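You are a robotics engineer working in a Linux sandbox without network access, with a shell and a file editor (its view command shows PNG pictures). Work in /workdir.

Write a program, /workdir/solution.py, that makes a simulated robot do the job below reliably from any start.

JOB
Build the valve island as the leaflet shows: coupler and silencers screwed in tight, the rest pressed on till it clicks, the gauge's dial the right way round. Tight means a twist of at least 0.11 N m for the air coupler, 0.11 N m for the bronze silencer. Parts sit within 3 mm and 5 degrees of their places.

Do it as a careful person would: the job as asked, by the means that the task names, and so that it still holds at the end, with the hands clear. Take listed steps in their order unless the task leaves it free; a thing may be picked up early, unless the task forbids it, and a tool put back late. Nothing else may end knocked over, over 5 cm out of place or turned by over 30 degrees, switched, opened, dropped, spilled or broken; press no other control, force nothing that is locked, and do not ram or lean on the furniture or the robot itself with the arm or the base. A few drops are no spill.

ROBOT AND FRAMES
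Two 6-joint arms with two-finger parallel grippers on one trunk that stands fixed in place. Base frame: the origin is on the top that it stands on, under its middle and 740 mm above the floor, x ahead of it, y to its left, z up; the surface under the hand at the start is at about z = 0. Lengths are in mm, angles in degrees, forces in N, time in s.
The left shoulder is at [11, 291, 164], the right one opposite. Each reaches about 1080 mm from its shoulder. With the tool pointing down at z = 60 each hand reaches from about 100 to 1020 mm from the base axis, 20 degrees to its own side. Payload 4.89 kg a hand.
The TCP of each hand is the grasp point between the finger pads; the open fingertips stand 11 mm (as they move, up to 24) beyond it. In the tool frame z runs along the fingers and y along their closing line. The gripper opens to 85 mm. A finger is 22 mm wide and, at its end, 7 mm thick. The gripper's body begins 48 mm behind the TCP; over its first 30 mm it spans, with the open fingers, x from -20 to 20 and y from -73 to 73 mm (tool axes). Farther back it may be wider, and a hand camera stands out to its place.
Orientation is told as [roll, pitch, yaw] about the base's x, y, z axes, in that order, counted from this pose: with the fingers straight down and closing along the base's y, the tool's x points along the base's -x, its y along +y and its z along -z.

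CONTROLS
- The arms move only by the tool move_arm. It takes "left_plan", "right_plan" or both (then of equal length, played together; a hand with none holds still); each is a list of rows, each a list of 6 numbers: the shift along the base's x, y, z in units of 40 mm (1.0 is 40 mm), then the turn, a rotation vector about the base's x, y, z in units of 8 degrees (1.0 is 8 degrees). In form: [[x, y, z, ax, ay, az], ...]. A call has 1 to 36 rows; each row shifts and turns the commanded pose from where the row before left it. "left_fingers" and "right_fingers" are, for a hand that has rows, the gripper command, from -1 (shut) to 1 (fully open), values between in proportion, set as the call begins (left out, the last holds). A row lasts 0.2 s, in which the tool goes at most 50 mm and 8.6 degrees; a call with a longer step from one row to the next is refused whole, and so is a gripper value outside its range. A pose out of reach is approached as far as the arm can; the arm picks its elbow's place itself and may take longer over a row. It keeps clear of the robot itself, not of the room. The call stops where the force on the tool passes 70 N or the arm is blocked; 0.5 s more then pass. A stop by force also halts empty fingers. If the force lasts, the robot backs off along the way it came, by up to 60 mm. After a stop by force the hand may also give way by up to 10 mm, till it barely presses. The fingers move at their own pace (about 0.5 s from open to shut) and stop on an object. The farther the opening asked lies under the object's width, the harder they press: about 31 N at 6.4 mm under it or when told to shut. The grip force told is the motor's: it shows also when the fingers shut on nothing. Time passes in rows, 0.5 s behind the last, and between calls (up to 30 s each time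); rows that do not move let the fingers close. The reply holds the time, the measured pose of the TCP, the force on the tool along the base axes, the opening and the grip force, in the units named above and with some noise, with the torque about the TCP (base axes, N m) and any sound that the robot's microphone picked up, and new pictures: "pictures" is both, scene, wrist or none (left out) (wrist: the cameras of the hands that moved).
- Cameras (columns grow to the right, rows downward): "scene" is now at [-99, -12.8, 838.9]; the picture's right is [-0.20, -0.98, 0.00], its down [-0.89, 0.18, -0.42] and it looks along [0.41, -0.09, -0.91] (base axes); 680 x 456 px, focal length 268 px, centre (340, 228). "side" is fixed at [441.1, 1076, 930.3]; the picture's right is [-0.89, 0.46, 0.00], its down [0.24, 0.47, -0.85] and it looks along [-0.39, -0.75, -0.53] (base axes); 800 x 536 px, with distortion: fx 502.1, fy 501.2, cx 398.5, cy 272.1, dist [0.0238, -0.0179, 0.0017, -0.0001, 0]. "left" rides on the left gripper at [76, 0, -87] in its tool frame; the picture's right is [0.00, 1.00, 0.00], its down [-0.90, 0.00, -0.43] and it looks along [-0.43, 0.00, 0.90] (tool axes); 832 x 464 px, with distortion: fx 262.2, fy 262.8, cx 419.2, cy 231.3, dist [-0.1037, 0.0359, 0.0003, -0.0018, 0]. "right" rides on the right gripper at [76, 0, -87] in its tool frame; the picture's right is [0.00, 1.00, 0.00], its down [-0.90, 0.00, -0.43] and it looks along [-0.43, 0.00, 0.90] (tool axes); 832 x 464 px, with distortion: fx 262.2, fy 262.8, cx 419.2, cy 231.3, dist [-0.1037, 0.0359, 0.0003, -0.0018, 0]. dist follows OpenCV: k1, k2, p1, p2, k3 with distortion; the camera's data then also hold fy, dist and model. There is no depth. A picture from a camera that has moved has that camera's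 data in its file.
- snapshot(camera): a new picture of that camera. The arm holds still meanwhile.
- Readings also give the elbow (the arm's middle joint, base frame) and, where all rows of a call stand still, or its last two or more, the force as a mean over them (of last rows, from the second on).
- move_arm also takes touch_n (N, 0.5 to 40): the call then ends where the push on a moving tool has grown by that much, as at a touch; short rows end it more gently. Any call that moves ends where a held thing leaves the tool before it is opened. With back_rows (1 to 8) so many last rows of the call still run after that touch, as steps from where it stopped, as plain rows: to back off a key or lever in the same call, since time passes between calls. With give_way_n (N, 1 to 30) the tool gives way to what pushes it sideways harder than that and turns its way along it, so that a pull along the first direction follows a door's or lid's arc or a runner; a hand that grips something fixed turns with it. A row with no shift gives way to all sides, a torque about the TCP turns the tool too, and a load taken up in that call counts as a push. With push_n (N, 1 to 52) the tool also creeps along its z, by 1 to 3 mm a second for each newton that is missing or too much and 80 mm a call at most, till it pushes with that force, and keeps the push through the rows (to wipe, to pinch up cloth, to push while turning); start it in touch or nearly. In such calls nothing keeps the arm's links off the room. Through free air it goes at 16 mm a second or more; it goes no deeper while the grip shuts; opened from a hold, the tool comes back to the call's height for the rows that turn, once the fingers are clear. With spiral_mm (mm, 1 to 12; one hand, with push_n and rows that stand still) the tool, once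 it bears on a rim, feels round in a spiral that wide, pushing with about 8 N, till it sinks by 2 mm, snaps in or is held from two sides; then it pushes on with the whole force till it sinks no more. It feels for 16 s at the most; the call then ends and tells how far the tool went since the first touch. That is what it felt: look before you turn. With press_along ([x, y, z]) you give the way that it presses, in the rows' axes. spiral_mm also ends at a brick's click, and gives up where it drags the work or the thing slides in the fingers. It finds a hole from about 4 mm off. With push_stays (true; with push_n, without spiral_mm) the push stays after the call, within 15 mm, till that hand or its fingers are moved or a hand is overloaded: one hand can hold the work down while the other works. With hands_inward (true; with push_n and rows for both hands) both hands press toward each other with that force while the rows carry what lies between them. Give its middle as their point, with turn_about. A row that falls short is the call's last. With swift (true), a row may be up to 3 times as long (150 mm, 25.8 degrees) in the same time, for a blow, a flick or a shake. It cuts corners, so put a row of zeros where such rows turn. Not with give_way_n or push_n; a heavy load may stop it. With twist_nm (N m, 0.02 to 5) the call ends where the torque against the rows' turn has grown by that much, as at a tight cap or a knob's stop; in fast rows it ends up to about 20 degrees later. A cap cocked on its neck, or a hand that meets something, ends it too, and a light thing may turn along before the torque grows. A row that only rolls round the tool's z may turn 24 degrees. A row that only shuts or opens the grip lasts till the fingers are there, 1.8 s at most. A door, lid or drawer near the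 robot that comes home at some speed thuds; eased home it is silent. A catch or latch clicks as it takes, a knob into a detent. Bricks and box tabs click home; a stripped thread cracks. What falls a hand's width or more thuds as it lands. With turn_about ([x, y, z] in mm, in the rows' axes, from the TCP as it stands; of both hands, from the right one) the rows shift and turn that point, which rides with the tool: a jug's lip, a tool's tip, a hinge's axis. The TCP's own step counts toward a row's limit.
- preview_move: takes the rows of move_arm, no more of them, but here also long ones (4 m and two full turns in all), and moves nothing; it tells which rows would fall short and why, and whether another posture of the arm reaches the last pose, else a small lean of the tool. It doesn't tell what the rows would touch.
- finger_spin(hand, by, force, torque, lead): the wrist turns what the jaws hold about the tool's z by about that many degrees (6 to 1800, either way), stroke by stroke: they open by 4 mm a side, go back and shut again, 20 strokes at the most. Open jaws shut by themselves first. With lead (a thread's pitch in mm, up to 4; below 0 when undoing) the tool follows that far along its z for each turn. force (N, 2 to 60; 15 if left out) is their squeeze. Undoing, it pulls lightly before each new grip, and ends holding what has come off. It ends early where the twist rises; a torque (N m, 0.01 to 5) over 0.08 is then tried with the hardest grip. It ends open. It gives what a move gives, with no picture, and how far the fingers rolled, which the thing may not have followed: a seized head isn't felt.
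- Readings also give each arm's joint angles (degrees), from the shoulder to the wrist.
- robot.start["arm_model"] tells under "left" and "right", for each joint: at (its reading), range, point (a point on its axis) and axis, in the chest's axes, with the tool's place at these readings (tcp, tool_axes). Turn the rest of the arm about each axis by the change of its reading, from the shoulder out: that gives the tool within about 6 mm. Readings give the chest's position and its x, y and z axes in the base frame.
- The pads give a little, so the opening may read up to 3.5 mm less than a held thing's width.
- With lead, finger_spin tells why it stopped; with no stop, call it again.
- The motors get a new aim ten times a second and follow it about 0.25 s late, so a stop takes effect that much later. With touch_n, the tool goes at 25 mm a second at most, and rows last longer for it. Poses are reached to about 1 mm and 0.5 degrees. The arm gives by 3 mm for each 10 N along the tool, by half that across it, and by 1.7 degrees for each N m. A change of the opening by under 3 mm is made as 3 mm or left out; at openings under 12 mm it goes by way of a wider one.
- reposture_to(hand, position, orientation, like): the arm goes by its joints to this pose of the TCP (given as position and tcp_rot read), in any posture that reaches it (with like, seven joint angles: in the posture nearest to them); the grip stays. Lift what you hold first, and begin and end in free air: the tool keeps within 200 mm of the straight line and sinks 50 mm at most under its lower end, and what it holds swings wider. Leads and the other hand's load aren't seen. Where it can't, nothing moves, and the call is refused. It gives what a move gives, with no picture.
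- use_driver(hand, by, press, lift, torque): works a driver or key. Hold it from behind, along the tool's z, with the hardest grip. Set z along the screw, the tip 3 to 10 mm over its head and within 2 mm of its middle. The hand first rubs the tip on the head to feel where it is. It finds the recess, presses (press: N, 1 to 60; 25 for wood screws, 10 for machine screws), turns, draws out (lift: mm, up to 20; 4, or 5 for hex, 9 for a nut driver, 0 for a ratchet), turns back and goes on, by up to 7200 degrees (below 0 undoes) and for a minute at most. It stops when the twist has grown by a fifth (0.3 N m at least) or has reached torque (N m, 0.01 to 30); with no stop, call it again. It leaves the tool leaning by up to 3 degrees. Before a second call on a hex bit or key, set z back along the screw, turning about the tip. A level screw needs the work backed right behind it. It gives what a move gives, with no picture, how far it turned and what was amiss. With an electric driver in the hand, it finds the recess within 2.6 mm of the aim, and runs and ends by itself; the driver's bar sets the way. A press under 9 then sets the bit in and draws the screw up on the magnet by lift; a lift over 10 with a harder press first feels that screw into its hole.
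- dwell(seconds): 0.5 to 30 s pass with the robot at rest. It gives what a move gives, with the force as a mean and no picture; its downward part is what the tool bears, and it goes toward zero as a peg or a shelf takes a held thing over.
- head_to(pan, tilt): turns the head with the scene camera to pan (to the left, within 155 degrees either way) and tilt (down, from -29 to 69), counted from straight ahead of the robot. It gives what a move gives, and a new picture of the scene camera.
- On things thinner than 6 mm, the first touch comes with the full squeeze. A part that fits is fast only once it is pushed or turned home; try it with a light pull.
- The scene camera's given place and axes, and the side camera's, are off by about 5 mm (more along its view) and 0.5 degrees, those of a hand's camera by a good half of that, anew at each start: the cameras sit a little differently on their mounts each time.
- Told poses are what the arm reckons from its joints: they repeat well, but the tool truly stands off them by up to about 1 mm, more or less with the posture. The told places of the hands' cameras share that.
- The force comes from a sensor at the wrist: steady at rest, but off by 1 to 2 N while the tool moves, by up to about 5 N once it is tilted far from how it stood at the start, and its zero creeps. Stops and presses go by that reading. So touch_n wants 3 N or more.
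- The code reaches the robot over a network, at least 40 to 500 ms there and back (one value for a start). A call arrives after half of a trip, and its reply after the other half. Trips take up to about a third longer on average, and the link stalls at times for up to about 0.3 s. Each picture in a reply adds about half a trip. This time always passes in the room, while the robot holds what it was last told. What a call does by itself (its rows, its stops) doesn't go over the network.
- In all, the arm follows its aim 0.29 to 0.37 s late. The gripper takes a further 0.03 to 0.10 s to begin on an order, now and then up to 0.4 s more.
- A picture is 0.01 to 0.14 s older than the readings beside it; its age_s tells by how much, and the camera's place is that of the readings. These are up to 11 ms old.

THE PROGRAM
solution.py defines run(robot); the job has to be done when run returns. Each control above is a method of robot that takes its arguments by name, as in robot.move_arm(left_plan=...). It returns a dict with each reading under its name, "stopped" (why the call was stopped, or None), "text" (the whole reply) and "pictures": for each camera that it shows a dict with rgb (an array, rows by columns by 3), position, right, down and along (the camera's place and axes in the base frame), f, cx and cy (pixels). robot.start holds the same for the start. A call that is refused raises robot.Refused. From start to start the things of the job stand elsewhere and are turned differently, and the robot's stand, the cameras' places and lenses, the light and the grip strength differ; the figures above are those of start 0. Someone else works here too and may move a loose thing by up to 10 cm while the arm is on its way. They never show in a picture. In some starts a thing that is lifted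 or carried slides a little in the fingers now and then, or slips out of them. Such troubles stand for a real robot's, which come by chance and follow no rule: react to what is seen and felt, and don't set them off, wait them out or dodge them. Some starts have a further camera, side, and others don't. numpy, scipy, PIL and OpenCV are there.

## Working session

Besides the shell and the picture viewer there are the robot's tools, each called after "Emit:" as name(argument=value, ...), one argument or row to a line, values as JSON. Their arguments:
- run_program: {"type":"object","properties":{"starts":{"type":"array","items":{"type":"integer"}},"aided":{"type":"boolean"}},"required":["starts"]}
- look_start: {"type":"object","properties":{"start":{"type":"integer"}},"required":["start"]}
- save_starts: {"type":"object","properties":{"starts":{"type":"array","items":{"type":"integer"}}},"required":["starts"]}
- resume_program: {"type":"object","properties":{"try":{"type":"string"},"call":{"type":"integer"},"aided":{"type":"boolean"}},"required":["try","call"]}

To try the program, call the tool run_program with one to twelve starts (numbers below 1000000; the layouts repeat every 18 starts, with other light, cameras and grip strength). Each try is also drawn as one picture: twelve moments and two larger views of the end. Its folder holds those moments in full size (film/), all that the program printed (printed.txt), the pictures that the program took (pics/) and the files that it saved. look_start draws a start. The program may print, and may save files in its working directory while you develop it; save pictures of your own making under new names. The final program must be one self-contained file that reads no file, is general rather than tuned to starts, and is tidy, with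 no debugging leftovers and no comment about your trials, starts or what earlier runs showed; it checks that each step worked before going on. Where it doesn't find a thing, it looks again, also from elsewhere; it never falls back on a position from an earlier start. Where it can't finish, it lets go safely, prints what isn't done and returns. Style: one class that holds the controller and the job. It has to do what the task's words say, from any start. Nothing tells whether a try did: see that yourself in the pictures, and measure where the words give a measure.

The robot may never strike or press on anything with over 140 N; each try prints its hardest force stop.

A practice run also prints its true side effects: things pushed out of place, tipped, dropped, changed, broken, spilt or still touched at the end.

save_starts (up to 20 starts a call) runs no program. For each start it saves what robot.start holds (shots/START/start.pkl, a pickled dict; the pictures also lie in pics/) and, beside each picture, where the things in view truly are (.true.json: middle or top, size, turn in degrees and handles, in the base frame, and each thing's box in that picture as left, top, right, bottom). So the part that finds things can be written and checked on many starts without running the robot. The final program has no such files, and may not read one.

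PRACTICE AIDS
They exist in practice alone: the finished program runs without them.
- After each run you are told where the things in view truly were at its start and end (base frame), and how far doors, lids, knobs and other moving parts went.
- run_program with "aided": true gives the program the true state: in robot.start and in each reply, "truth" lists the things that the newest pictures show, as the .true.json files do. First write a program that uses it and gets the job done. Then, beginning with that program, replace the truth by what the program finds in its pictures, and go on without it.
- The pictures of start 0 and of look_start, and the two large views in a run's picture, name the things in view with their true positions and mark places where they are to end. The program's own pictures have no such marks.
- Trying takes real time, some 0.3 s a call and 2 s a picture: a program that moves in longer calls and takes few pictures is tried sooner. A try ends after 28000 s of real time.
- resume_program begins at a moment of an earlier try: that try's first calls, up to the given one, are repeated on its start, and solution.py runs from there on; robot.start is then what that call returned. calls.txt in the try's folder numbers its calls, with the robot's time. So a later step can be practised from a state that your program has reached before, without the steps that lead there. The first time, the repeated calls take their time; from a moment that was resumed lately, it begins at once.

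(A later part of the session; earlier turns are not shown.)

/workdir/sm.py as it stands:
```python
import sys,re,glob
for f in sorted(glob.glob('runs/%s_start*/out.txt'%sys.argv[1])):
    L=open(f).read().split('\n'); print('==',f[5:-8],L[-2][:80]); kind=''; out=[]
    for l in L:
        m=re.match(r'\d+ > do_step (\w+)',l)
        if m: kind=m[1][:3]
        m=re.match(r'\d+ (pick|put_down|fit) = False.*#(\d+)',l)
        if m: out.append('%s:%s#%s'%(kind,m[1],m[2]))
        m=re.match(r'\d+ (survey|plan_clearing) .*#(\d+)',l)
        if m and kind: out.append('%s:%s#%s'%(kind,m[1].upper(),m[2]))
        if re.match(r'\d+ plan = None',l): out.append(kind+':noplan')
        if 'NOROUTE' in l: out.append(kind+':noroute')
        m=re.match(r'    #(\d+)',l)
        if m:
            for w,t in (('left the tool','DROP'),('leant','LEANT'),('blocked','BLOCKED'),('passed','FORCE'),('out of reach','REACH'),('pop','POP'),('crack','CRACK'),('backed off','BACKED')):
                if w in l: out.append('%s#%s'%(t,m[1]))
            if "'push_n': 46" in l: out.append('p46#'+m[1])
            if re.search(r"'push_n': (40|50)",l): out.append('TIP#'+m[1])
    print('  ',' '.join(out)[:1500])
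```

```bash
cd /workdir; ./build.sh x_log.py; wc solution.py; cat src/b_model.py
```

```text
 1697 10803 87691 solution.py
# ----------------------------------------------------------------------------------------------------
# The bench, told in the manifold's frame
# ----------------------------------------------------------------------------------------------------

MANIFOLD_TOP, RACK_TOP = 36.0, 20.0
STATIONS = (100, 50, 0, -50, -100)
MANIFOLD = solid(HERE, (-56, -166, 0), (56, 166, MANIFOLD_TOP))
RACK = solid(HERE, (-92, -347, 0), (72, -213, RACK_TOP))
FEET = ([solid(HERE, (-65, -172, 0), (65, 172, 8))]
        + [solid(shift(x, y), (-9, -8, 0), (9, 8, 6)) for x in (-39, 39) for y in (-180, 180)])
FIXTURE = [MANIFOLD, RACK] + FEET
TOPS = [Record(pose=shift(z=box.half[2]) @ box.pose, half=box.half * [1, 1, 0.01])
        for box in (MANIFOLD, RACK)]
GASKETS = [solid(shift(20, y, MANIFOLD_TOP), (-32, -12, 0), (32, 12, 0.5)) for y in STATIONS]
PINS = [solid(shift(20, y, MANIFOLD_TOP), (-23, -5, 0), (20, 5, 10)) for y in STATIONS]
# The manifold's ports (x, y and radius) and the rack's holes.
PORTS = np.array([(34, 148, 5.15), (-34, 148, 6.55), (-32, -148, 6.55), (34, -148, 6.55)]
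                 + [(-40, y, 5.15) for y in STATIONS])
RACK_HOLES = np.array([(x, y - 280, RACK_TOP)
                       for x, row in ((52, (47, 0, -47)), (-10, (40, 0, -47)), (-70, (40, 0, -40)))
                       for y in row])
# Kept out of: the wall behind the bench, and the tools and work places at either side.
SURROUNDINGS = [solid(HERE, low, high) for low, high in (
    ((425, -1500, 0), (600, 1500, 1500)), ((-400, -1400, 0), (450, -720, 130)),
    ((-41, 450, 0), (-19, 540, 8)), ((-54, 465, 0), (-6, 525, 70)),
    ((-70, 598, 0), (70, 1200, 170)), ((180, 510, 0), (450, 1200, 280)))]
# The leaflet stands like a tent: its width, the length of its face and how far that leans back.
LEAFLET_WIDTH, LEAFLET_FACE, LEAFLET_LEAN = 420.0, 300.0, 28.0
# The part of the bench where loose parts may lie.
BENCH = solid(HERE, (-355, -535, -1), (400, 590, 200))
# Searches of the bench, ever wider and nearer: two corners and the camera's distance.
SEARCHES = (((-300, -490), (300, 490), 310), ((-345, -525), (390, 580), 290), ((-345, -525), (390, 580), 210))
# Points to look down on, for what has fallen between the things on the manifold or beside the rack.
NOOKS = [(10, y, MANIFOLD_TOP) for y in (125, 75, 25, -25, -75, -125, -190, -280)]

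# ----------------------------------------------------------------------------------------------------
# The parts
# ----------------------------------------------------------------------------------------------------

# Sinter and brass are the redder and the yellower kind of bronze.
COLOURS = GREY, WHITE, BLACK, DULL, BRONZE, BLUE, GREEN, ORANGE, SINTER, BRASS = range(10)


def drum(colour, bottom, top, radius, top_radius=None, x=0.0):
    """A round piece of a part."""
    angle, end = grid(np.radians(np.arange(0, 360, 22.5)), (0, 1))
    radii = np.where(end > 0, top_radius or radius, radius)
    points = np.stack([x + radii * np.cos(angle), radii * np.sin(angle), bottom + end * (top - bottom)], -1)
    return Record(colour=colour, points=points, low=points.min(0), high=points.max(0))


def block(colour, low, high):
    """A box-shaped piece of a part."""
    points = lattice(*zip(low, high))
    return Record(colour=colour, points=points, low=points.min(0), high=points.max(0))


def make_look(key, rests, marks=None, faintest=0.35):
    """A way in which a part shows.

    The key is the piece whose colour gives it away, at least so faintly, and the marks are the points at
    which that colour shows best. Each rest is a tilt, a roll and the height of the part's middle.
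    """
    return Record(key=key, rests=rests, marks=marks or [(key.low + key.high) / 2], faintest=faintest)


def make_kind(name, pieces, looks, hold, widths, push, sinks=0.0, holes=(), crown=None, threaded=False):
    """A kind of part.

    pieces: its shape, from the foot up.
    looks: its usual look, then those that only a fall leads to.
    hold, widths: the stretch of its height that fingers can hold, and its width there (two if not round).
    push, crown: the first force to press it with, and the place for a fingertip if not its very top.
    sinks, holes: how deep it goes into a hole, and the holes in which it may be found standing.
    """
    points = np.concatenate([piece.points for piece in pieces])
    height = points[:, 2].max()
    return Record(name=name, pieces=pieces, points=points, height=height, looks=looks, hold=hold,
                  widths=widths, round=len(widths) == 1, push=push, crown=crown or (0, 0, height),
                  sinks=sinks, holes=np.reshape(holes, (-1, 3)), threaded=threaded)


def valve(name, colour):
    base, body = block(DULL, (-32, -12, 0), (32, 12, 12)), block(colour, (-32, -12, 12), (32, 12, 36))
    on_top = [block(GREY, (-17, -10, 36), (3, 10, 36.2)), drum(BRONZE, 36, 36.5, 3.3, x=-24),
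              block(DULL, (6, -11.5, 36.2), (30.5, 11.5, 48)), drum(GREY, 48, 51, 5, x=18)]
    rests = [(0, 0, 25.5), (90, 90, 12), (90, -90, 12), (90, 0, 32), (90, 180, 32)]
    looks = [make_look(body, rests, [(0, 0, 24), (-25, 0, 36)]),
             make_look(base, [(162, 180, 20)], [(0, 0, 0), (18, 0, 0)])]
    return make_kind(name, [base, body] + on_top, looks, (11, 36), (24, 64), 30, crown=(-8, 0, 36))


def coupler():
    pieces = [drum(BRONZE, 0, 6, 6), drum(GREY, 6, 26, 11.3), drum(GREY, 26, 47, 5.5)]
    looks = [make_look(pieces[1], [(0, 0, 23.5), (90, 180, 11)])]
    return make_kind("coupler", pieces, looks, (10, 26), (22,), 8, 6, RACK_HOLES, threaded=True)


def silencer():
    pieces = [drum(BRONZE, 0, 6.5, 6), drum(BRASS, 6.5, 14.5, 10.3), drum(SINTER, 14.5, 42, 10, 9)]
    looks = [make_look(pieces[2], [(0, 0, 21), (90, 180, 10)]), make_look(pieces[1], [(180, 180, 21)])]
    return make_kind("silencer", pieces, looks, (10, 40), (20,), 8, 7, RACK_HOLES, threaded=True)


def fitting():
    pieces = [drum(BRONZE, 0, 11, 4.3, 5), drum(GREY, 11, 29, 8), drum(BLUE, 30, 34.5, 7.5)]
    looks = [make_look(pieces[2], [(0, 0, 17.25), (90, 180, 8)], faintest=0.15)]
    return make_kind("fitting", pieces, looks, (14, 30), (16,), 38, 11, RACK_HOLES)


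def gauge():
    case, dial = drum(BLACK, 23, 37, 16.5), drum(WHITE, 37, 37.1, 15.2)
    pieces = [drum(BRONZE, 0, 11, 4, 5), drum(BRONZE, 11, 23, 7), case, dial]
    fallen = [(61, 180, 12.3), (90, 180, 16.5), (180, 180, 18.5)]
    looks = [make_look(dial, [(0, 0, 18.5)]), make_look(case, fallen, [(0, 0, 30), (15, 0, 30)], 0.2)]
    holes = [*RACK_HOLES, (*PORTS[0, :2], MANIFOLD_TOP)]
    return make_kind("gauge", pieces, looks, (22, 37), (33,), 30, 10.5, holes)


ORANGE_VALVE = valve("orange valve", ORANGE)
BLUE_VALVE = valve("blue valve", BLUE)
GREEN_VALVE = valve("green valve", GREEN)
SILENCER, FITTING, GAUGE, COUPLER = silencer(), fitting(), gauge(), coupler()
KINDS = [ORANGE_VALVE, BLUE_VALVE, GREEN_VALVE, SILENCER, FITTING, GAUGE, COUPLER]

# The leaflet's steps: which part goes where on the manifold.
VALVES = (ORANGE_VALVE, BLUE_VALVE, GREEN_VALVE, BLUE_VALVE, GREEN_VALVE)
STEPS = ([(COUPLER, -34, 148), (SILENCER, -32, -148), (SILENCER, 34, -148)]
         + [(kind, 20, y) for kind, y in zip(VALVES, STATIONS)]
         + [(FITTING, -40, y) for y in STATIONS]
         + [(GAUGE, 34, 148)])
# The needle at rest, counted from the dial's twelve o'clock, which is the gauge's x axis.
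NEEDLE_BEARING = 135.0
# A gauge that is turned by more than this in its port is fitted anew.
DIAL_TOLERANCE = 3.0
# The twist that threads are tightened to, well over the 0.11 N m asked for, and their pitch.
TIGHT, PITCH = 0.2, 1.5
# A thread that stops before the least turn is crossed; one that goes past the most hasn't caught.
LEAST_TURN, MOST_TURN = 800, 1500
# How high over a grasp or a place the hand begins and ends its straight way down and up.
HOVER = 55.0
# The room that the fingers keep to other things at a grasp, unless a part can't be had so.
LEAST_ROOM = 0.8
# How often a step is tried before it is given up.
TRIES = 24


def make_part(kind, pose, **more):
    solids = [solid(pose, piece.low, piece.high) for piece in kind.pieces]
    return Record(kind=kind, pose=pose, solids=solids, **more)


def solids_of(parts):
    return [box for part in parts for box in part.solids]


def middle_of(part):
    return place_of(part.pose) + part.pose[:3, 2] * part.kind.height / 2


def part_pose(kind, state):
    """A part's pose from its state: the place of its middle, its yaw, its tilt and its roll."""
    pose = np.eye(4)
    pose[:3, :3] = Rotation.from_euler("ZYZ", state[3:], degrees=True).as_matrix()
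    pose[:3, 3] = state[:3] - pose[:3, 2] * kind.height / 2
    return pose


def alike(kind, pose):
    """All the poses in which a part is the same as in this one."""
    dial_counts = kind is GAUGE and pose[2, 2] > 0.95
    return pose @ turn("z", np.arange(0, 360 if kind.round and not dial_counts else 1, 15))


def grips_across(kind):
    """Grips with the pads on a part's sides: (fingertips' pose, width, lean, cost, whether it is rough).

    Leaning fingers reach as far round the part as the bench allows when it lies there.
    """
    low, high = kind.hold
    held = lattice((0,), (0,), np.arange(low, high + 1))
    sides = range(0, 360 if kind is GAUGE else 1, 15) if kind.round else range(0, 360, 90)
    for side, lean, shallow in itertools.product(sides, np.arange(0, 181, 7.5), (0, 2.5)):
        if kind.round and side != 0 and lean > 30:
            continue
        width, depth = (kind.widths[0], kind.widths[-1])[::-1 if side % 180 else 1]
        sine, cosine = math.sin(math.radians(lean)), math.cos(math.radians(lean))
        beyond = min(depth / 2 - PAD_HALF_WIDTH * abs(cosine) - 1.8, 5) - shallow if sine > 0.3 else 0
        heights = held[:, 2] + (shallow if sine <= 0.3 else 0)
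        tips = turn("z", side) @ shift(-beyond, 0, heights) @ turn("y", lean) @ TOOL_DOWN
        on_pad = carried(inverse(tips), held)
        contact = np.clip(np.minimum(PAD_HALF_WIDTH - np.abs(on_pad[..., 0]), -on_pad[..., 2]) / 2, 0, 1)
        area = contact.sum(1)
        off_middle = np.abs(contact @ held[:, 2] / (area + 1e-9) - (low + high) / 2)
        best = (area - 0.2 * off_middle).argmax()
        if area[best] > 4.5:
            cost = 2 * max(12 - area[best], 0) + shallow
            for along in (0, -5, 5, -9, 9) if lean % 15 == 0 and sine > 0.8 else (0,):
                yield shift(z=along) @ tips[best], width, lean, cost + abs(along), along != 0


def grips_end_to_end(kind):
    """Like grips_across, with the pads on a part's foot and top."""
    middle = shift(0 if kind.round else 18, 0, kind.height / 2)
    for side, aside, skew, depth in itertools.product(
            (0,) if kind.round else (90, 270), (0, -3.5, 3.5, -7, 7), (0, -8, 8, -16, 16, -24, 24), (4, 1)):
        if abs(aside) + kind.height / 2 * math.sin(math.radians(abs(skew))) < 11.5:
            tip = middle @ turn("z", side) @ turn("y", 90) @ TOOL_DOWN @ turn("z", 90 + skew)
            cost = 25 + abs(aside) + abs(skew) / 2 - depth
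            yield tip @ shift(aside, 0, depth), kind.height + 1, 90, cost, True


def grips_for(kind):
    """The ways to hold a part: the TCP's poses in the part's frame, and for each its width, lean and cost.

    The lean is the angle between the fingers and the part's axis. Rough grips only serve to get a part
    out of a corner.
    """
    grips = [*grips_across(kind), *grips_end_to_end(kind)]
    grips += [(tip @ turn("z", 180), *rest) for tip, *rest in grips]
    tips, widths, leans, costs, rough = map(np.array, zip(*grips))
    poses = tips @ shift(z=[-fingertip(width) for width in widths])
    return Record(poses=poses, widths=widths, leans=leans, costs=costs, rough=rough)
```

Emit:
run_program(
  starts=[25,26,32,29,30,31,33,34,35,19,23,24],
  aided=true,
)

```text
start 25: the program did not end by itself; ended at 147 s after 86 calls; force stops 0; side effects: none; picture: runs/024_start25/film.png
truly, at the start (base frame, mm): air coupler middle [353.0, -424.0, 11.0], turned -120.0 degrees; bronze silencer middle [388.0, -520.0, 10.0], turned -35.0 degrees; bronze silencer middle [371.0, -590.0, 10.0], turned -163.0 degrees; orange solenoid valve middle [423.0, 153.0, 12.0], turned -158.0 degrees; blue solenoid valve middle [181.0, -19.0, 12.0], turned -58.0 degrees; green solenoid valve middle [241.0, 137.0, 12.0], turned -107.0 degrees; blue solenoid valve middle [380.0, -66.0, 12.0], turned -44.0 degrees; green solenoid valve middle [481.0, 12.0, 12.0], turned -159.0 degrees; push-in fitting middle [402.0, -316.0, 8.0], turned 3.0 degrees; push-in fitting middle [343.0, -510.0, 8.0], turned -94.0 degrees; push-in fitting middle [403.0, -216.0, 8.0], turned 46.0 degrees; pressure gauge middle [304.0, -661.0, 19.0], turned -8.0 degrees;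 leaflet middle [556.0, -288.0, 133.0], turned -87.0 degrees
truly, at the end (base frame, mm): air coupler middle [353.0, -424.0, 11.0], turned -120.0 degrees; bronze silencer middle [388.0, -520.0, 10.0], turned -35.0 degrees; bronze silencer middle [371.0, -590.0, 10.0], turned -163.0 degrees; orange solenoid valve middle [423.0, 153.0, 12.0], turned -158.0 degrees; blue solenoid valve middle [181.0, -19.0, 12.0], turned -58.0 degrees; green solenoid valve middle [241.0, 137.0, 12.0], turned -107.0 degrees; blue solenoid valve middle [380.0, -66.0, 12.0], turned -44.0 degrees; green solenoid valve middle [481.0, 12.0, 12.0], turned -159.0 degrees; push-in fitting middle [402.0, -316.0, 8.0], turned 3.0 degrees; push-in fitting middle [343.0, -510.0, 8.0], turned -94.0 degrees; pressure gauge middle [304.0, -661.0, 19.0], turned -8.0 degrees; thumb nut middle [260.0, 402.0, 151.0], turned -90.0 degrees; burnt punch middle [230.0, 255.0, 35.0], turned 90.0 degrees; die spring middle [260.0, 402.0, 58.0], turned -90.0 degrees; blue top plate middle [260.0, 490.0, 134.0], turned -90.0 degrees; black backing bar middle [260.0, 490.0, 122.0], turned -90.0 degrees

start 26: the program ran to its end; ended at 1415 s after 500 calls; force stops 0; side effects: none; picture: runs/024_start26/film.png
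truly, at the start (base frame, mm): air coupler middle [437.0, -233.0, 11.0], turned 3.0 degrees; bronze silencer middle [414.0, -334.0, 10.0], turned -166.0 degrees; bronze silencer middle [428.0, -423.0, 10.0], turned 177.0 degrees; orange solenoid valve middle [427.0, 300.0, 12.0], turned -87.0 degrees; blue solenoid valve middle [100.0, 72.0, 12.0], turned 25.0 degrees; green solenoid valve middle [190.0, 269.0, 12.0], turned 58.0 degrees; blue solenoid valve middle [358.0, 174.0, 12.0], turned -105.0 degrees; green solenoid valve middle [541.0, 197.0, 12.0], turned -58.0 degrees; push-in fitting middle [425.0, -80.0, 8.0], turned -103.0 degrees; push-in fitting middle [401.0, -379.0, 8.0], turned 150.0 degrees; push-in fitting middle [502.0, -389.0, 8.0], turned -73.0 degrees; push-in fitting middle [441.0, -303.0, 8.0], turned 152.0 degrees; pressure gauge middle [300.0, -417.0, 28.0], turned -90.0 degrees; leaflet middle [582.0, -102.0, 133.0], turned -87.0 degrees
truly, at the end (base frame, mm): air coupler middle [276.0, 58.0, 53.0], turned 69.0 degrees; bronze silencer middle [278.0, -238.0, 50.0], turned 84.0 degrees; bronze silencer middle [344.0, -238.0, 50.0], turned 43.0 degrees; orange solenoid valve middle [330.0, 10.0, 62.0], turned -89.0 degrees; blue solenoid valve middle [330.0, -140.0, 62.0], turned -90.0 degrees; green solenoid valve middle [330.0, -190.0, 62.0], turned -90.0 degrees; blue solenoid valve middle [330.0, -40.0, 62.0], turned -89.0 degrees; green solenoid valve middle [330.0, -90.0, 62.0], turned -90.0 degrees; push-in fitting middle [270.0, 10.0, 42.0], turned 168.0 degrees; push-in fitting middle [270.0, -40.0, 42.0], turned -134.0 degrees; push-in fitting middle [270.0, -140.0, 42.0], turned -53.0 degrees; push-in fitting middle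 [270.0, -190.0, 42.0], turned -53.0 degrees; push-in fitting middle [270.0, -90.0, 42.0], turned 97.0 degrees; pressure gauge middle [344.0, 58.0, 44.0], turned -90.0 degrees

start 32: the program did not end by itself; ended at 337 s after 113 calls; force stops 0; side effects: none; picture: runs/024_start32/film.png
truly, at the start (base frame, mm): air coupler middle [409.0, -316.0, 11.0], turned 84.0 degrees; bronze silencer middle [362.0, -370.0, 34.0], turned 90.0 degrees; bronze silencer middle [399.0, -448.0, 10.0], turned -178.0 degrees; orange solenoid valve middle [460.0, 257.0, 12.0], turned -9.0 degrees; blue solenoid valve middle [234.0, 181.0, 12.0], turned 50.0 degrees; green solenoid valve middle [299.0, 329.0, 12.0], turned -97.0 degrees; blue solenoid valve middle [447.0, 43.0, 12.0], turned -170.0 degrees; green solenoid valve middle [451.0, 161.0, 12.0], turned -148.0 degrees; push-in fitting middle [429.0, -200.0, 8.0], turned -58.0 degrees; push-in fitting middle [404.0, -95.0, 8.0], turned -93.0 degrees; push-in fitting middle [434.0, -258.0, 8.0], turned -63.0 degrees; pressure gauge middle [454.0, -483.0, 19.0], turned -72.0 degrees; leaflet middle [613.0, -147.0, 133.0], turned -87.0 degrees
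truly, at the end (base frame, mm): air coupler middle [276.0, 58.0, 53.0], turned -146.0 degrees; bronze silencer middle [362.0, -370.0, 34.0], turned 90.0 degrees; bronze silencer middle [399.0, -448.0, 10.0], turned -178.0 degrees; blue solenoid valve middle [234.0, 181.0, 12.0], turned 50.0 degrees; green solenoid valve middle [299.0, 329.0, 12.0], turned -97.0 degrees; blue solenoid valve middle [447.0, 43.0, 12.0], turned -170.0 degrees; green solenoid valve middle [451.0, 161.0, 12.0], turned -148.0 degrees; push-in fitting middle [429.0, -200.0, 8.0], turned -58.0 degrees; push-in fitting middle [66.0, -171.0, 8.0], turned 82.0 degrees; push-in fitting middle [157.0, -281.0, 8.0], turned -106.0 degrees; push-in fitting middle [404.0, -95.0, 8.0], turned -93.0 degrees; push-in fitting middle [434.0, -258.0, 8.0], turned -63.0 degrees; pressure gauge middle [454.0, -483.0, 19.0], turned -72.0 degrees; leaflet middle [613.0, -147.0, 133.0], turned -87.0 degrees

start 29: the program ran to its end; ended at 1555 s after 527 calls; force stops 0; side effects: none; picture: runs/024_start29/film.png
truly, at the start (base frame, mm): air coupler middle [371.0, -702.0, 11.0], turned -21.0 degrees; bronze silencer middle [365.0, -749.0, 10.0], turned -1.0 degrees; bronze silencer middle [338.0, -841.0, 10.0], turned -57.0 degrees; orange solenoid valve middle [201.0, -184.0, 12.0], turned 163.0 degrees; blue solenoid valve middle [26.0, -218.0, 12.0], turned -9.0 degrees; green solenoid valve middle [74.0, -108.0, 12.0], turned -127.0 degrees; blue solenoid valve middle [298.0, -148.0, 26.0], turned -72.0 degrees; green solenoid valve middle [385.0, -250.0, 12.0], turned 155.0 degrees; push-in fitting middle [450.0, -714.0, 8.0], turned -83.0 degrees; push-in fitting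 middle [314.0, -900.0, 8.0], turned 139.0 degrees; push-in fitting middle [103.0, -564.0, 8.0], turned 137.0 degrees; push-in fitting middle [371.0, -354.0, 8.0], turned -18.0 degrees; push-in fitting middle [423.0, -846.0, 8.0], turned -79.0 degrees; pressure gauge middle [250.0, -767.0, 28.0], turned -90.0 degrees; burnt punch middle [230.0, 55.0, 35.0], turned 90.0 degrees; thumb nut middle [260.0, 202.0, 151.0], turned -90.0 degrees
truly, at the end (base frame, mm): air coupler middle [226.0, -292.0, 53.0], turned -180.0 degrees; bronze silencer middle [228.0, -588.0, 50.0], turned -53.0 degrees; bronze silencer middle [294.0, -588.0, 50.0], turned -36.0 degrees; orange solenoid valve middle [280.0, -340.0, 62.0], turned -90.0 degrees; blue solenoid valve middle [280.0, -490.0, 62.0], turned -89.0 degrees; green solenoid valve middle [280.0, -540.0, 62.0], turned -90.0 degrees; blue solenoid valve middle [280.0, -390.0, 62.0], turned -89.0 degrees; green solenoid valve middle [280.0, -439.0, 62.0], turned -90.0 degrees; push-in fitting middle [220.0, -440.0, 42.0], turned 101.0 degrees; push-in fitting middle [220.0, -540.0, 42.0], turned -4.0 degrees; push-in fitting middle [220.0, -340.0, 42.0], turned -31.0 degrees; push-in fitting middle [220.0, -390.0, 42.0], turned 53.0 degrees; push-in fitting middle [220.0, -490.0, 42.0], turned 12.0 degrees; pressure gauge middle [294.0, -292.0, 44.0], turned -90.0 degrees

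start 30: the program ran to its end; ended at 1732 s after 576 calls; force stops 0; side effects: none; picture: runs/024_start30/film.png
truly, at the start (base frame, mm): air coupler middle [392.0, -645.0, 11.0], turned -107.0 degrees; bronze silencer middle [400.0, -756.0, 10.0], turned 92.0 degrees; bronze silencer middle [359.0, -778.0, 10.0], turned -11.0 degrees; orange solenoid valve middle [409.0, -74.0, 12.0], turned -48.0 degrees; blue solenoid valve middle [130.0, -256.0, 12.0], turned -163.0 degrees; green solenoid valve middle [127.0, -74.0, 12.0], turned 177.0 degrees; blue solenoid valve middle [277.0, -187.0, 12.0], turned -6.0 degrees; green solenoid valve middle [419.0, -377.0, 12.0], turned 151.0 degrees; push-in fitting middle [154.0, -761.0, 8.0], turned 69.0 degrees; push-in fitting middle [331.0, -838.0, 8.0], turned 166.0 degrees; push-in fitting middle [80.0, -823.0, 8.0], turned 154.0 degrees; push-in fitting middle [211.0, -855.0, 8.0], turned 114.0 degrees; push-in fitting middle [138.0, -643.0, 8.0], turned 33.0 degrees; pressure gauge middle [260.0, -795.0, 19.0], turned -72.0 degrees; thumb nut middle [260.0, 202.0, 151.0], turned -90.0 degrees; burnt punch middle [230.0, 55.0, 35.0], turned 90.0 degrees
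truly, at the end (base frame, mm): air coupler middle [226.0, -292.0, 53.0], turned -44.0 degrees; bronze silencer middle [228.0, -588.0, 50.0], turned 75.0 degrees; bronze silencer middle [294.0, -588.0, 50.0], turned -94.0 degrees; orange solenoid valve middle [280.0, -340.0, 62.0], turned -91.0 degrees; blue solenoid valve middle [130.0, -256.0, 12.0], turned -163.0 degrees; green solenoid valve middle [127.0, -74.0, 12.0], turned 177.0 degrees; blue solenoid valve middle [280.0, -390.0, 62.0], turned -90.0 degrees; green solenoid valve middle [280.0, -440.0, 62.0], turned -90.0 degrees; push-in fitting middle [154.0, -761.0, 8.0], turned 69.0 degrees; push-in fitting middle [331.0, -838.0, 8.0], turned 166.0 degrees; push-in fitting middle [80.0, -823.0, 8.0], turned 154.0 degrees; push-in fitting middle [211.0, -855.0, 8.0], turned 114.0 degrees; push-in fitting middle [138.0, -643.0, 8.0], turned 33.0 degrees; pressure gauge middle [260.0, -795.0, 19.0], turned -72.0 degrees

start 31: the program ran to its end; ended at 1508 s after 515 calls; force stops 0; side effects: none; picture: runs/024_start31/film.png
truly, at the start (base frame, mm): air coupler middle [353.0, -179.0, 14.0], turned -122.0 degrees; bronze silencer middle [397.0, -192.0, 10.0], turned -136.0 degrees; bronze silencer middle [362.0, -317.0, 34.0], turned 90.0 degrees; orange solenoid valve middle [387.0, 443.0, 12.0], turned 60.0 degrees; blue solenoid valve middle [174.0, 144.0, 12.0], turned 69.0 degrees; green solenoid valve middle [133.0, 234.0, 12.0], turned -102.0 degrees; blue solenoid valve middle [260.0, 303.0, 26.0], turned -89.0 degrees; green solenoid valve middle [432.0, 249.0, 12.0], turned -116.0 degrees; push-in fitting middle [172.0, -113.0, 8.0], turned 143.0 degrees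; push-in fitting middle [271.0, -387.0, 8.0], turned -8.0 degrees; push-in fitting middle [217.0, -80.0, 8.0], turned -171.0 degrees; push-in fitting middle [130.0, -196.0, 8.0], turned 38.0 degrees; push-in fitting middle [189.0, -174.0, 8.0], turned -6.0 degrees; pressure gauge middle [300.0, -317.0, 28.0], turned -90.0 degrees; leaflet middle [587.0, 12.0, 133.0], turned -91.0 degrees
truly, at the end (base frame, mm): air coupler middle [276.0, 158.0, 53.0], turned -13.0 degrees; bronze silencer middle [344.0, -138.0, 50.0], turned 45.0 degrees; bronze silencer middle [278.0, -138.0, 50.0], turned 123.0 degrees; orange solenoid valve middle [330.0, 110.0, 62.0], turned -90.0 degrees; blue solenoid valve middle [330.0, -39.0, 62.0], turned -90.0 degrees; green solenoid valve middle [330.0, -90.0, 62.0], turned -89.0 degrees; blue solenoid valve middle [330.0, 60.0, 62.0], turned -90.0 degrees; green solenoid valve middle [330.0, 10.0, 62.0], turned -90.0 degrees; push-in fitting middle [270.0, 60.0, 42.0], turned -125.0 degrees; push-in fitting middle [270.0, -90.0, 42.0], turned 99.0 degrees; push-in fitting middle [270.0, 110.0, 42.0], turned 30.0 degrees; push-in fitting middle [270.0, -40.0, 42.0], turned -92.0 degrees; push-in fitting middle [270.0, 10.0, 42.0], turned -96.0 degrees; pressure gauge middle [344.0, 158.0, 44.0], turned -90.0 degrees

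start 33: the program ran to its end; ended at 1593 s after 540 calls; force stops 0; side effects: none; picture: runs/024_start33/film.png
truly, at the start (base frame, mm): air coupler middle [456.0, -238.0, 11.0], turned 45.0 degrees; bronze silencer middle [393.0, -334.0, 10.0], turned 178.0 degrees; bronze silencer middle [396.0, -395.0, 10.0], turned -175.0 degrees; orange solenoid valve middle [365.0, 235.0, 26.0], turned -72.0 degrees; blue solenoid valve middle [219.0, 155.0, 12.0], turned 166.0 degrees; green solenoid valve middle [136.0, 123.0, 12.0], turned 101.0 degrees; blue solenoid valve middle [413.0, 103.0, 12.0], turned 139.0 degrees; green solenoid valve middle [478.0, 242.0, 12.0], turned -103.0 degrees; push-in fitting middle [216.0, -37.0, 8.0], turned -84.0 degrees; push-in fitting middle [430.0, -196.0, 8.0], turned 55.0 degrees; push-in fitting middle [417.0, -148.0, 8.0], turned 22.0 degrees; push-in fitting middle [477.0, -132.0, 8.0], turned -160.0 degrees; pressure gauge middle [290.0, -533.0, 19.0], turned -170.0 degrees; leaflet middle [609.0, -90.0, 133.0], turned -90.0 degrees; burnt punch middle [280.0, 405.0, 35.0], turned 90.0 degrees
truly, at the end (base frame, mm): air coupler middle [276.0, 58.0, 53.0], turned 102.0 degrees; bronze silencer middle [344.0, -238.0, 50.0], turned 82.0 degrees; bronze silencer middle [278.0, -238.0, 50.0], turned 80.0 degrees; orange solenoid valve middle [330.0, 10.0, 62.0], turned -90.0 degrees; blue solenoid valve middle [330.0, -141.0, 63.0], turned -90.0 degrees; green solenoid valve middle [330.0, -91.0, 62.0], turned -90.0 degrees; blue solenoid valve middle [330.0, -40.0, 62.0], turned -90.0 degrees; green solenoid valve middle [330.0, -190.0, 62.0], turned -89.0 degrees; push-in fitting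 middle [270.0, -190.0, 42.0], turned 141.0 degrees; push-in fitting middle [270.0, -40.0, 42.0], turned 64.0 degrees; push-in fitting middle [270.0, 10.0, 42.0], turned -26.0 degrees; push-in fitting middle [270.0, -90.0, 42.0], turned -170.0 degrees; push-in fitting middle [270.0, -140.0, 42.0], turned 132.0 degrees; pressure gauge middle [344.0, 58.0, 44.0], turned -90.0 degrees

start 34: the program did not end by itself; ended at 184 s after 97 calls; force stops 0; side effects: none; picture: runs/024_start34/film.png
truly, at the start (base frame, mm): air coupler middle [399.0, -246.0, 11.0], turned -166.0 degrees; bronze silencer middle [362.0, -270.0, 34.0], turned 90.0 degrees; bronze silencer middle [425.0, -307.0, 10.0], turned 162.0 degrees; orange solenoid valve middle [400.0, 383.0, 12.0], turned 174.0 degrees; blue solenoid valve middle [115.0, 172.0, 12.0], turned -28.0 degrees; green solenoid valve middle [201.0, 379.0, 12.0], turned -48.0 degrees; blue solenoid valve middle [331.0, 260.0, 12.0], turned -41.0 degrees; green solenoid valve middle [464.0, 290.0, 12.0], turned -118.0 degrees; push-in fitting middle [464.0, -126.0, 8.0], turned -168.0 degrees; push-in fitting middle [144.0, -258.0, 8.0], turned 100.0 degrees; push-in fitting middle [295.0, -418.0, 8.0], turned 132.0 degrees; push-in fitting middle [435.0, -79.0, 8.0], turned 71.0 degrees; push-in fitting middle [207.0, -284.0, 8.0], turned 59.0 degrees; pressure gauge middle [432.0, -437.0, 19.0], turned 29.0 degrees; leaflet middle [615.0, -2.0, 133.0], turned -90.0 degrees
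truly, at the end (base frame, mm): air coupler middle [530.0, -320.0, 11.0], turned -136.0 degrees; bronze silencer middle [362.0, -270.0, 34.0], turned 90.0 degrees; bronze silencer middle [425.0, -307.0, 10.0], turned 162.0 degrees; orange solenoid valve middle [400.0, 383.0, 12.0], turned 174.0 degrees; blue solenoid valve middle [115.0, 172.0, 12.0], turned -28.0 degrees; green solenoid valve middle [201.0, 379.0, 12.0], turned -48.0 degrees; blue solenoid valve middle [331.0, 260.0, 12.0], turned -41.0 degrees; green solenoid valve middle [464.0, 290.0, 12.0], turned -118.0 degrees; push-in fitting middle [464.0, -126.0, 8.0], turned -168.0 degrees; push-in fitting middle [144.0, -258.0, 8.0], turned 100.0 degrees; push-in fitting middle [295.0, -418.0, 8.0], turned 132.0 degrees; push-in fitting middle [435.0, -79.0, 8.0], turned 71.0 degrees; push-in fitting middle [207.0, -284.0, 8.0], turned 59.0 degrees; pressure gauge middle [432.0, -437.0, 19.0], turned 29.0 degrees; leaflet middle [615.0, -2.0, 133.0], turned -90.0 degrees

start 35: the program ran to its end; ended at 1588 s after 555 calls; force stops 0; side effects: none; picture: runs/024_start35/film.png
truly, at the start (base frame, mm): air coupler middle [368.0, -294.0, 19.0], turned 1.0 degrees; bronze silencer middle [403.0, -376.0, 10.0], turned -175.0 degrees; bronze silencer middle [339.0, -493.0, 10.0], turned -37.0 degrees; orange solenoid valve middle [108.0, 81.0, 12.0], turned -165.0 degrees; blue solenoid valve middle [200.0, 115.0, 12.0], turned -47.0 degrees; green solenoid valve middle [115.0, 244.0, 12.0], turned -95.0 degrees; blue solenoid valve middle [316.0, 133.0, 12.0], turned -150.0 degrees; green solenoid valve middle [424.0, 148.0, 12.0], turned 13.0 degrees; push-in fitting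 middle [218.0, -169.0, 8.0], turned -6.0 degrees; push-in fitting middle [181.0, -232.0, 8.0], turned -72.0 degrees; push-in fitting middle [443.0, -239.0, 8.0], turned -3.0 degrees; push-in fitting middle [201.0, 3.0, 8.0], turned -144.0 degrees; push-in fitting middle [443.0, -65.0, 8.0], turned -104.0 degrees; pressure gauge middle [207.0, -399.0, 19.0], turned -168.0 degrees; leaflet middle [596.0, -78.0, 133.0], turned -84.0 degrees
truly, at the end (base frame, mm): air coupler middle [276.0, 58.0, 53.0], turned -117.0 degrees; bronze silencer middle [278.0, -238.0, 50.0], turned -144.0 degrees; bronze silencer middle [344.0, -238.0, 50.0], turned 27.0 degrees; orange solenoid valve middle [330.0, 9.0, 62.0], turned -90.0 degrees; blue solenoid valve middle [330.0, -140.0, 62.0], turned -90.0 degrees; green solenoid valve middle [330.0, -190.0, 62.0], turned -89.0 degrees; blue solenoid valve middle [330.0, -40.0, 62.0], turned -90.0 degrees; green solenoid valve middle [330.0, -90.0, 62.0], turned -89.0 degrees; push-in fitting middle [270.0, 10.0, 42.0], turned 17.0 degrees; push-in fitting middle [270.0, -140.0, 42.0], turned -27.0 degrees; push-in fitting middle [270.0, -190.0, 42.0], turned 114.0 degrees; push-in fitting middle [270.0, -40.0, 42.0], turned 5.0 degrees; push-in fitting middle [270.0, -90.0, 42.0], turned -39.0 degrees; pressure gauge middle [344.0, 58.0, 44.0], turned -90.0 degrees

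start 19: the program did not end by itself; ended at 187 s after 94 calls; force stops 0; side effects: air coupler is still touched; picture: runs/024_start19/film.png
truly, at the start (base frame, mm): air coupler middle [454.0, -247.0, 11.0], turned 26.0 degrees; bronze silencer middle [408.0, -283.0, 10.0], turned 31.0 degrees; bronze silencer middle [367.0, -350.0, 10.0], turned -99.0 degrees; orange solenoid valve middle [369.0, 395.0, 12.0], turned -152.0 degrees; blue solenoid valve middle [129.0, 235.0, 12.0], turned 108.0 degrees; green solenoid valve middle [225.0, 293.0, 12.0], turned -143.0 degrees; blue solenoid valve middle [427.0, 276.0, 12.0], turned 5.0 degrees; green solenoid valve middle [509.0, 352.0, 12.0], turned -7.0 degrees; push-in fitting middle [431.0, -79.0, 8.0], turned 69.0 degrees; push-in fitting middle [158.0, -266.0, 8.0], turned -175.0 degrees; push-in fitting middle [440.0, -145.0, 8.0], turned 31.0 degrees; push-in fitting middle [173.0, -20.0, 8.0], turned -84.0 degrees; push-in fitting middle [215.0, 66.0, 8.0], turned 118.0 degrees; pressure gauge middle [203.0, -425.0, 19.0], turned -23.0 degrees; leaflet middle [610.0, -16.0, 133.0], turned -92.0 degrees; burnt punch middle [280.0, 505.0, 35.0], turned 90.0 degrees
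truly, at the end (base frame, mm): air coupler middle [531.0, -320.0, 24.0], turned 50.0 degrees; bronze silencer middle [408.0, -283.0, 10.0], turned 31.0 degrees; bronze silencer middle [367.0, -350.0, 10.0], turned -99.0 degrees; orange solenoid valve middle [369.0, 395.0, 12.0], turned -152.0 degrees; blue solenoid valve middle [129.0, 235.0, 12.0], turned 108.0 degrees; green solenoid valve middle [225.0, 293.0, 12.0], turned -143.0 degrees; blue solenoid valve middle [427.0, 276.0, 12.0], turned 5.0 degrees; green solenoid valve middle [509.0, 352.0, 12.0], turned -7.0 degrees; push-in fitting middle [431.0, -79.0, 8.0], turned 69.0 degrees; push-in fitting middle [158.0, -266.0, 8.0], turned -175.0 degrees; push-in fitting middle [440.0, -145.0, 8.0], turned 31.0 degrees; push-in fitting middle [173.0, -20.0, 8.0], turned -84.0 degrees; push-in fitting middle [215.0, 66.0, 8.0], turned 118.0 degrees; pressure gauge middle [203.0, -425.0, 19.0], turned -23.0 degrees; leaflet middle [610.0, -16.0, 133.0], turned -92.0 degrees

start 23: the program ran to its end; ended at 1719 s after 545 calls; force stops 0; side effects: none; picture: runs/024_start23/film.png
truly, at the start (base frame, mm): air coupler middle [326.0, -175.0, 11.0], turned -87.0 degrees; bronze silencer middle [362.0, -270.0, 34.0], turned 90.0 degrees; bronze silencer middle [369.0, -356.0, 10.0], turned -79.0 degrees; orange solenoid valve middle [278.0, 258.0, 12.0], turned -175.0 degrees; green solenoid valve middle [411.0, 436.0, 12.0], turned -53.0 degrees; blue solenoid valve middle [417.0, 211.0, 12.0], turned 0.0 degrees; green solenoid valve middle [458.0, 322.0, 12.0], turned -42.0 degrees; push-in fitting middle [416.0, -261.0, 8.0], turned 76.0 degrees; push-in fitting middle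 [431.0, -141.0, 8.0], turned -145.0 degrees; push-in fitting middle [390.0, 117.0, 9.0], turned -3.0 degrees; pressure gauge middle [268.0, -431.0, 19.0], turned -87.0 degrees; leaflet middle [600.0, 11.0, 133.0], turned -87.0 degrees; thumb nut middle [310.0, 652.0, 151.0], turned -90.0 degrees
truly, at the end (base frame, mm): air coupler middle [276.0, 158.0, 53.0], turned 60.0 degrees; bronze silencer middle [278.0, -138.0, 50.0], turned 76.0 degrees; bronze silencer middle [344.0, -138.0, 50.0], turned -28.0 degrees; orange solenoid valve middle [330.0, 110.0, 62.0], turned -90.0 degrees; blue solenoid valve middle [330.0, -40.0, 62.0], turned -90.0 degrees; green solenoid valve middle [330.0, -90.0, 62.0], turned -90.0 degrees; blue solenoid valve middle [330.0, 60.0, 62.0], turned -90.0 degrees; green solenoid valve middle [330.0, 9.0, 62.0], turned -90.0 degrees; push-in fitting middle [270.0, -90.0, 42.0], turned 1.0 degrees; push-in fitting middle [270.0, 110.0, 42.0], turned 167.0 degrees; push-in fitting middle [270.0, -40.0, 42.0], turned -131.0 degrees; push-in fitting middle [270.0, 60.0, 42.0], turned -57.0 degrees; push-in fitting middle [270.0, 10.0, 42.0], turned -88.0 degrees; pressure gauge middle [344.0, 158.0, 44.0], turned -90.0 degrees

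start 24: the program ran to its end; ended at 1543 s after 506 calls; force stops 0; side effects: none; picture: runs/024_start24/film.png
truly, at the start (base frame, mm): air coupler middle [369.0, -270.0, 11.0], turned 112.0 degrees; bronze silencer middle [389.0, -339.0, 10.0], turned -121.0 degrees; bronze silencer middle [300.0, -460.0, 10.0], turned -136.0 degrees; orange solenoid valve middle [313.0, 329.0, 12.0], turned -33.0 degrees; blue solenoid valve middle [193.0, 210.0, 12.0], turned 14.0 degrees; green solenoid valve middle [165.0, 312.0, 12.0], turned -140.0 degrees; blue solenoid valve middle [302.0, 176.0, 26.0], turned -72.0 degrees; green solenoid valve middle [392.0, 122.0, 12.0], turned 146.0 degrees; push-in fitting middle [491.0, -370.0, 8.0], turned -79.0 degrees; push-in fitting middle [115.0, -36.0, 8.0], turned -59.0 degrees; push-in fitting middle [61.0, -106.0, 8.0], turned 129.0 degrees; push-in fitting middle [392.0, -126.0, 8.0], turned -59.0 degrees; pressure gauge middle [250.0, -367.0, 28.0], turned -90.0 degrees; leaflet middle [573.0, -26.0, 133.0], turned -89.0 degrees; burnt punch middle [230.0, 455.0, 35.0], turned 90.0 degrees
truly, at the end (base frame, mm): air coupler middle [226.0, 108.0, 53.0], turned -106.0 degrees; bronze silencer middle [228.0, -188.0, 50.0], turned 47.0 degrees; bronze silencer middle [294.0, -188.0, 50.0], turned 148.0 degrees; orange solenoid valve middle [280.0, 59.0, 62.0], turned -90.0 degrees; blue solenoid valve middle [280.0, -90.0, 62.0], turned -90.0 degrees; green solenoid valve middle [280.0, -140.0, 62.0], turned -89.0 degrees; blue solenoid valve middle [280.0, 10.0, 62.0], turned -90.0 degrees; green solenoid valve middle [280.0, -40.0, 62.0], turned -90.0 degrees; push-in fitting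 middle [220.0, -90.0, 42.0], turned -24.0 degrees; push-in fitting middle [220.0, 10.0, 42.0], turned 11.0 degrees; push-in fitting middle [220.0, -140.0, 42.0], turned -141.0 degrees; push-in fitting middle [220.0, -40.0, 42.0], turned 78.0 degrees; push-in fitting middle [220.0, 60.0, 42.0], turned -135.0 degrees; pressure gauge middle [294.0, 108.0, 44.0], turned -90.0 degrees
```

```bash
cd /workdir; rm -rf runs/*/pics; python sm.py 024; for s in 25 32 34 19; do echo == $s; tail -8 runs/024_start$s/printed.txt; tail -3 runs/024_start$s/out.txt | cut -c1-250; tail -2 runs/024_start$s/calls.txt | cut -c1-200; done
```

```text
== 024_start19     #93 185 move r n3 d[ -0.5   0.2 -55.2] {'touch_n': 6} -> p[ 531.2 -319.3   3
   
== 024_start23 END 1718.5 cpu 177.161603492 fitted 14
   
== 024_start24 END 1543.1 cpu 173.133686094 fitted 14
   :noroute :noroute fit:noroute gau:noplan
== 024_start25     #85 147 move r n4 d[-120.1   16.1    1.1] {'right_fingers': 1.0} -> p[262.2 
   
== 024_start26 END 1415.2 cpu 133.673435796 fitted 14
   
== 024_start29 END 1554.9 cpu 132.113029983 fitted 14
   p46#336 TIP#342 p46#386 TIP#392 p46#434 TIP#440 p46#467 TIP#473 p46#500 TIP#506
== 024_start30 END 1731.9 cpu 146.41076978 fitted 6
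   gre:pick#242 REACH#293 blu:pick#295 REACH#305 blu:pick#307 REACH#317 blu:pick#319 REACH#329 blu:pick#331 REACH#341 blu:pick#343 REACH#353 blu:pick#355 REACH#365 blu:pick#367 REACH#377 blu:pick#379 REACH#389 blu:pick#391 REACH#401 blu:pick#403 REACH#413 blu:pick#415 REACH#425 blu:pick#427 REACH#437 blu:pick#439 REACH#449 blu:pick#451 REACH#461 blu:pick#463 REACH#473 blu:pick#475 REACH#485 blu:pick#487 REACH#497 blu:pick#499 REACH#509 blu:pick#511 REACH#521 blu:pick#523 REACH#533 blu:pick#535 REACH#545 blu:pick#547 REACH#557 blu:pick#559 REACH#569 blu:pick#571
== 024_start31 END 1507.9 cpu 174.551655961 fitted 14
   cou:noplan cou:noplan cou:PLAN_CLEARING#85
== 024_start32     #112 337 move l n23 d[-87.2 -44.8   9.9] {'left_fingers': 1.0} -> p[ 322.5 -
   sil:noplan
== 024_start33 END 1592.9 cpu 200.397847209 fitted 14
   
== 024_start34     #96 184 move r n23 d[ -0.  -96.4  10.3] {'right_fingers': 1.0} -> p[ 528.9 -
   
== 024_start35 END 1587.9 cpu 186.201663456 fitted 14
   blu:pick#228 p46#436 p46#491
== 25
    #81 141 move r n3 d[ 68.8 -81.2   1.3] {'right_fingers': 1.0} -> p[593.4  69.7 223.8] r[  0.    0.2 -30.2] F[ 0.   0.2 -0.1] g85.3  
    #83 145 move r n12 d[-211.   179.7   -2.5] {'right_fingers': 1.0} -> p[382.  249.2 221.3] r[ 0.  -0.3 30.2] F[ 0.1 -0.3  0.6] g85.3  
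    #85 147 move r n4 d[-120.1   16.1    1.1] {'right_fingers': 1.0} -> p[262.2 265.7 221.6] r[ 0.  -0.2 59.9] F[ 0.3 -0.8 -0.3] g85.3  
85 146.7 s move_arm
86 146.9 s snapshot
== 32
313 > inspect [ 359.2 -376.1   21. ] right left
    #110 321 move l n12 d[ 133.5 -404.6  -27. ] {'left_fingers': 1.0} -> p[ 409.  -346.8   93.9] r[ 0.2 -0.2 29.9] F[-0.2 -0.4  0.2] g85.2  
    #112 337 move l n23 d[-87.2 -44.8   9.9] {'left_fingers': 1.0} -> p[ 322.5 -391.6  104.2] r[   3.1  -11.5 -150.2] F[0.2 0.  0.2] g85.2  
112 336.9 s move_arm
113 337.0 s snapshot
== 34
176 > inspect [ 529.5 -320.8   10.9] right
    #94 179 move r n7 d[-3.2 55.6  3.9] {'right_fingers': 1.0} -> p[ 529.  -263.    87.6] r[-0.3 -0.1 89.8] F[-0.5 -0.8  0. ] g85.2  
    #96 184 move r n23 d[ -0.  -96.4  10.3] {'right_fingers': 1.0} -> p[ 528.9 -359.6   98.2] r[  0.2 -11.9 -90.1] F[-1.   0.6 -1.1] g85.2  
96 184.4 s move_arm
97 184.4 s snapshot
== 19
180 plan = [coupler right w22 gap37 cost5 pick[ 531.1 -318.8   36.8] lean0 place[276.9 158.8  66.9] lean0 grip[ 0.   0.  36.8] FINAL] (cpu 0.2, #91)
    #92 182 move r n3 d[-28.2 -30.8 -12.7] {'right_fingers': -0.13} -> p[ 531.6 -319.    92. ] r[ 0.1 -0.1 75. ] F[ 0.6 -0.4 -0.8] g36.8  
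    #93 185 move r n3 d[ -0.5   0.2 -55.2] {'touch_n': 6} -> p[ 531.2 -319.3   36.7] r[ 0.1  0.1 75.1] F[-0.2  0.9  0.8] g36.8  
93 185.4 s move_arm
94 186.8 s move_arm
```

```bash
cd /workdir; for s in 25 32 34 19; do echo == $s; ls -la --time-style=full-iso runs/024_start$s | head -20; wc -c runs/024_start$s/printed.txt; cat runs/024_start$s/printed.txt | head; done; free -m; nproc; cat /sys/fs/cgroup/memory.max /sys/fs/cgroup/memory.events 2>/dev/null; dmesg 2>/dev/null | tail -5
```

```text
== 25
total 1428
drwxr-xr-x  3 agent agent    4096 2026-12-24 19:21:14.054475220 +0000 .
drwxr-xr-x 83 agent agent    4096 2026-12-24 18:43:42.754380264 +0000 ..
-rw-r--r--  1 agent agent    1660 1970-01-01 00:00:00.000000000 +0000 calls.txt
drwxr-xr-x  2 agent agent    4096 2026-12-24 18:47:15.810389251 +0000 film
-rw-r--r--  1 agent agent 1343843 1970-01-01 00:00:00.000000000 +0000 film.png
-rw-r--r--  1 agent agent    6312 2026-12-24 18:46:54.906388369 +0000 out.txt
-rw-r--r--  1 agent agent       0 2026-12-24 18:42:45.867500202 +0000 printed.txt
-rw-r--r--  1 agent agent   87691 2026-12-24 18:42:45.500764020 +0000 solution.py
0 runs/024_start25/printed.txt
== 32
total 10188
drwxr-xr-x  3 agent agent    4096 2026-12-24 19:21:14.130475224 +0000 .
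drwxr-xr-x 83 agent agent    4096 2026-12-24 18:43:42.754380264 +0000 ..
-rw-r--r--  1 agent agent    2217 1970-01-01 00:00:00.000000000 +0000 calls.txt
drwxr-xr-x  2 agent agent    4096 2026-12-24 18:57:33.394415299 +0000 film
-rw-r--r--  1 agent agent 1390455 1970-01-01 00:00:00.000000000 +0000 film.png
-rw-r--r--  1 agent agent   11686 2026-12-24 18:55:12.886409373 +0000 out.txt
-rw-r--r--  1 agent agent       0 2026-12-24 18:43:33.712509683 +0000 printed.txt
-rw-r--r--  1 agent agent   87691 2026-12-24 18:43:33.334179613 +0000 solution.py
-rw-r--r--  1 agent agent 7531020 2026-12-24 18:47:45.235511486 +0000 views_0080.pkl
-rw-r--r--  1 agent agent  704641 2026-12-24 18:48:05.034538948 +0000 views_0085.pkl
-rw-r--r--  1 agent agent  676738 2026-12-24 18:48:58.008828598 +0000 views_0098.pkl
0 runs/024_start32/printed.txt
== 34
total 9572
drwxr-xr-x  3 agent agent    4096 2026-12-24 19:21:14.150475224 +0000 .
drwxr-xr-x 83 agent agent    4096 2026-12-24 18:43:42.754380264 +0000 ..
-rw-r--r--  1 agent agent    1874 1970-01-01 00:00:00.000000000 +0000 calls.txt
drwxr-xr-x  2 agent agent    4096 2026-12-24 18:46:56.778388448 +0000 film
-rw-r--r--  1 agent agent 1401535 1970-01-01 00:00:00.000000000 +0000 film.png
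-rw-r--r--  1 agent agent    9293 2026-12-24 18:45:55.446385861 +0000 out.txt
-rw-r--r--  1 agent agent       0 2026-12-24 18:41:27.155842673 +0000 printed.txt
-rw-r--r--  1 agent agent   87691 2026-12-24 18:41:26.715580468 +0000 solution.py
-rw-r--r--  1 agent agent 7575196 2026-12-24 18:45:02.538383629 +0000 views_0080.pkl
-rw-r--r--  1 agent agent  696788 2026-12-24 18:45:27.665144118 +0000 views_0084.pkl
0 runs/024_start34/printed.txt
== 19
total 7008
drwxr-xr-x  3 agent agent    4096 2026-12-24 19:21:14.014475219 +0000 .
drwxr-xr-x 83 agent agent    4096 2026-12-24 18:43:42.754380264 +0000 ..
-rw-r--r--  1 agent agent    1818 1970-01-01 00:00:00.000000000 +0000 calls.txt
drwxr-xr-x  2 agent agent    4096 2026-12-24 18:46:32.150387409 +0000 film
-rw-r--r--  1 agent agent 1345661 1970-01-01 00:00:00.000000000 +0000 film.png
-rw-r--r--  1 agent agent    9418 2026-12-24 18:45:41.606385277 +0000 out.txt
-rw-r--r--  1 agent agent       0 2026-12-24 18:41:20.390684244 +0000 printed.txt
-rw-r--r--  1 agent agent   87691 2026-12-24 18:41:20.038767422 +0000 solution.py
-rw-r--r--  1 agent agent 4731141 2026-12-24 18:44:46.902382970 +0000 views_0074.pkl
-rw-r--r--  1 agent agent  512199 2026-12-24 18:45:04.787628215 +0000 views_0078.pkl
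-rw-r--r--  1 agent agent  458196 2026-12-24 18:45:38.430124038 +0000 views_0091.pkl
0 runs/024_start19/printed.txt
               total        used        free      shared  buff/cache   available
Mem:            3984         357        3065          13         788        3627
Swap:              0           0           0
2
```

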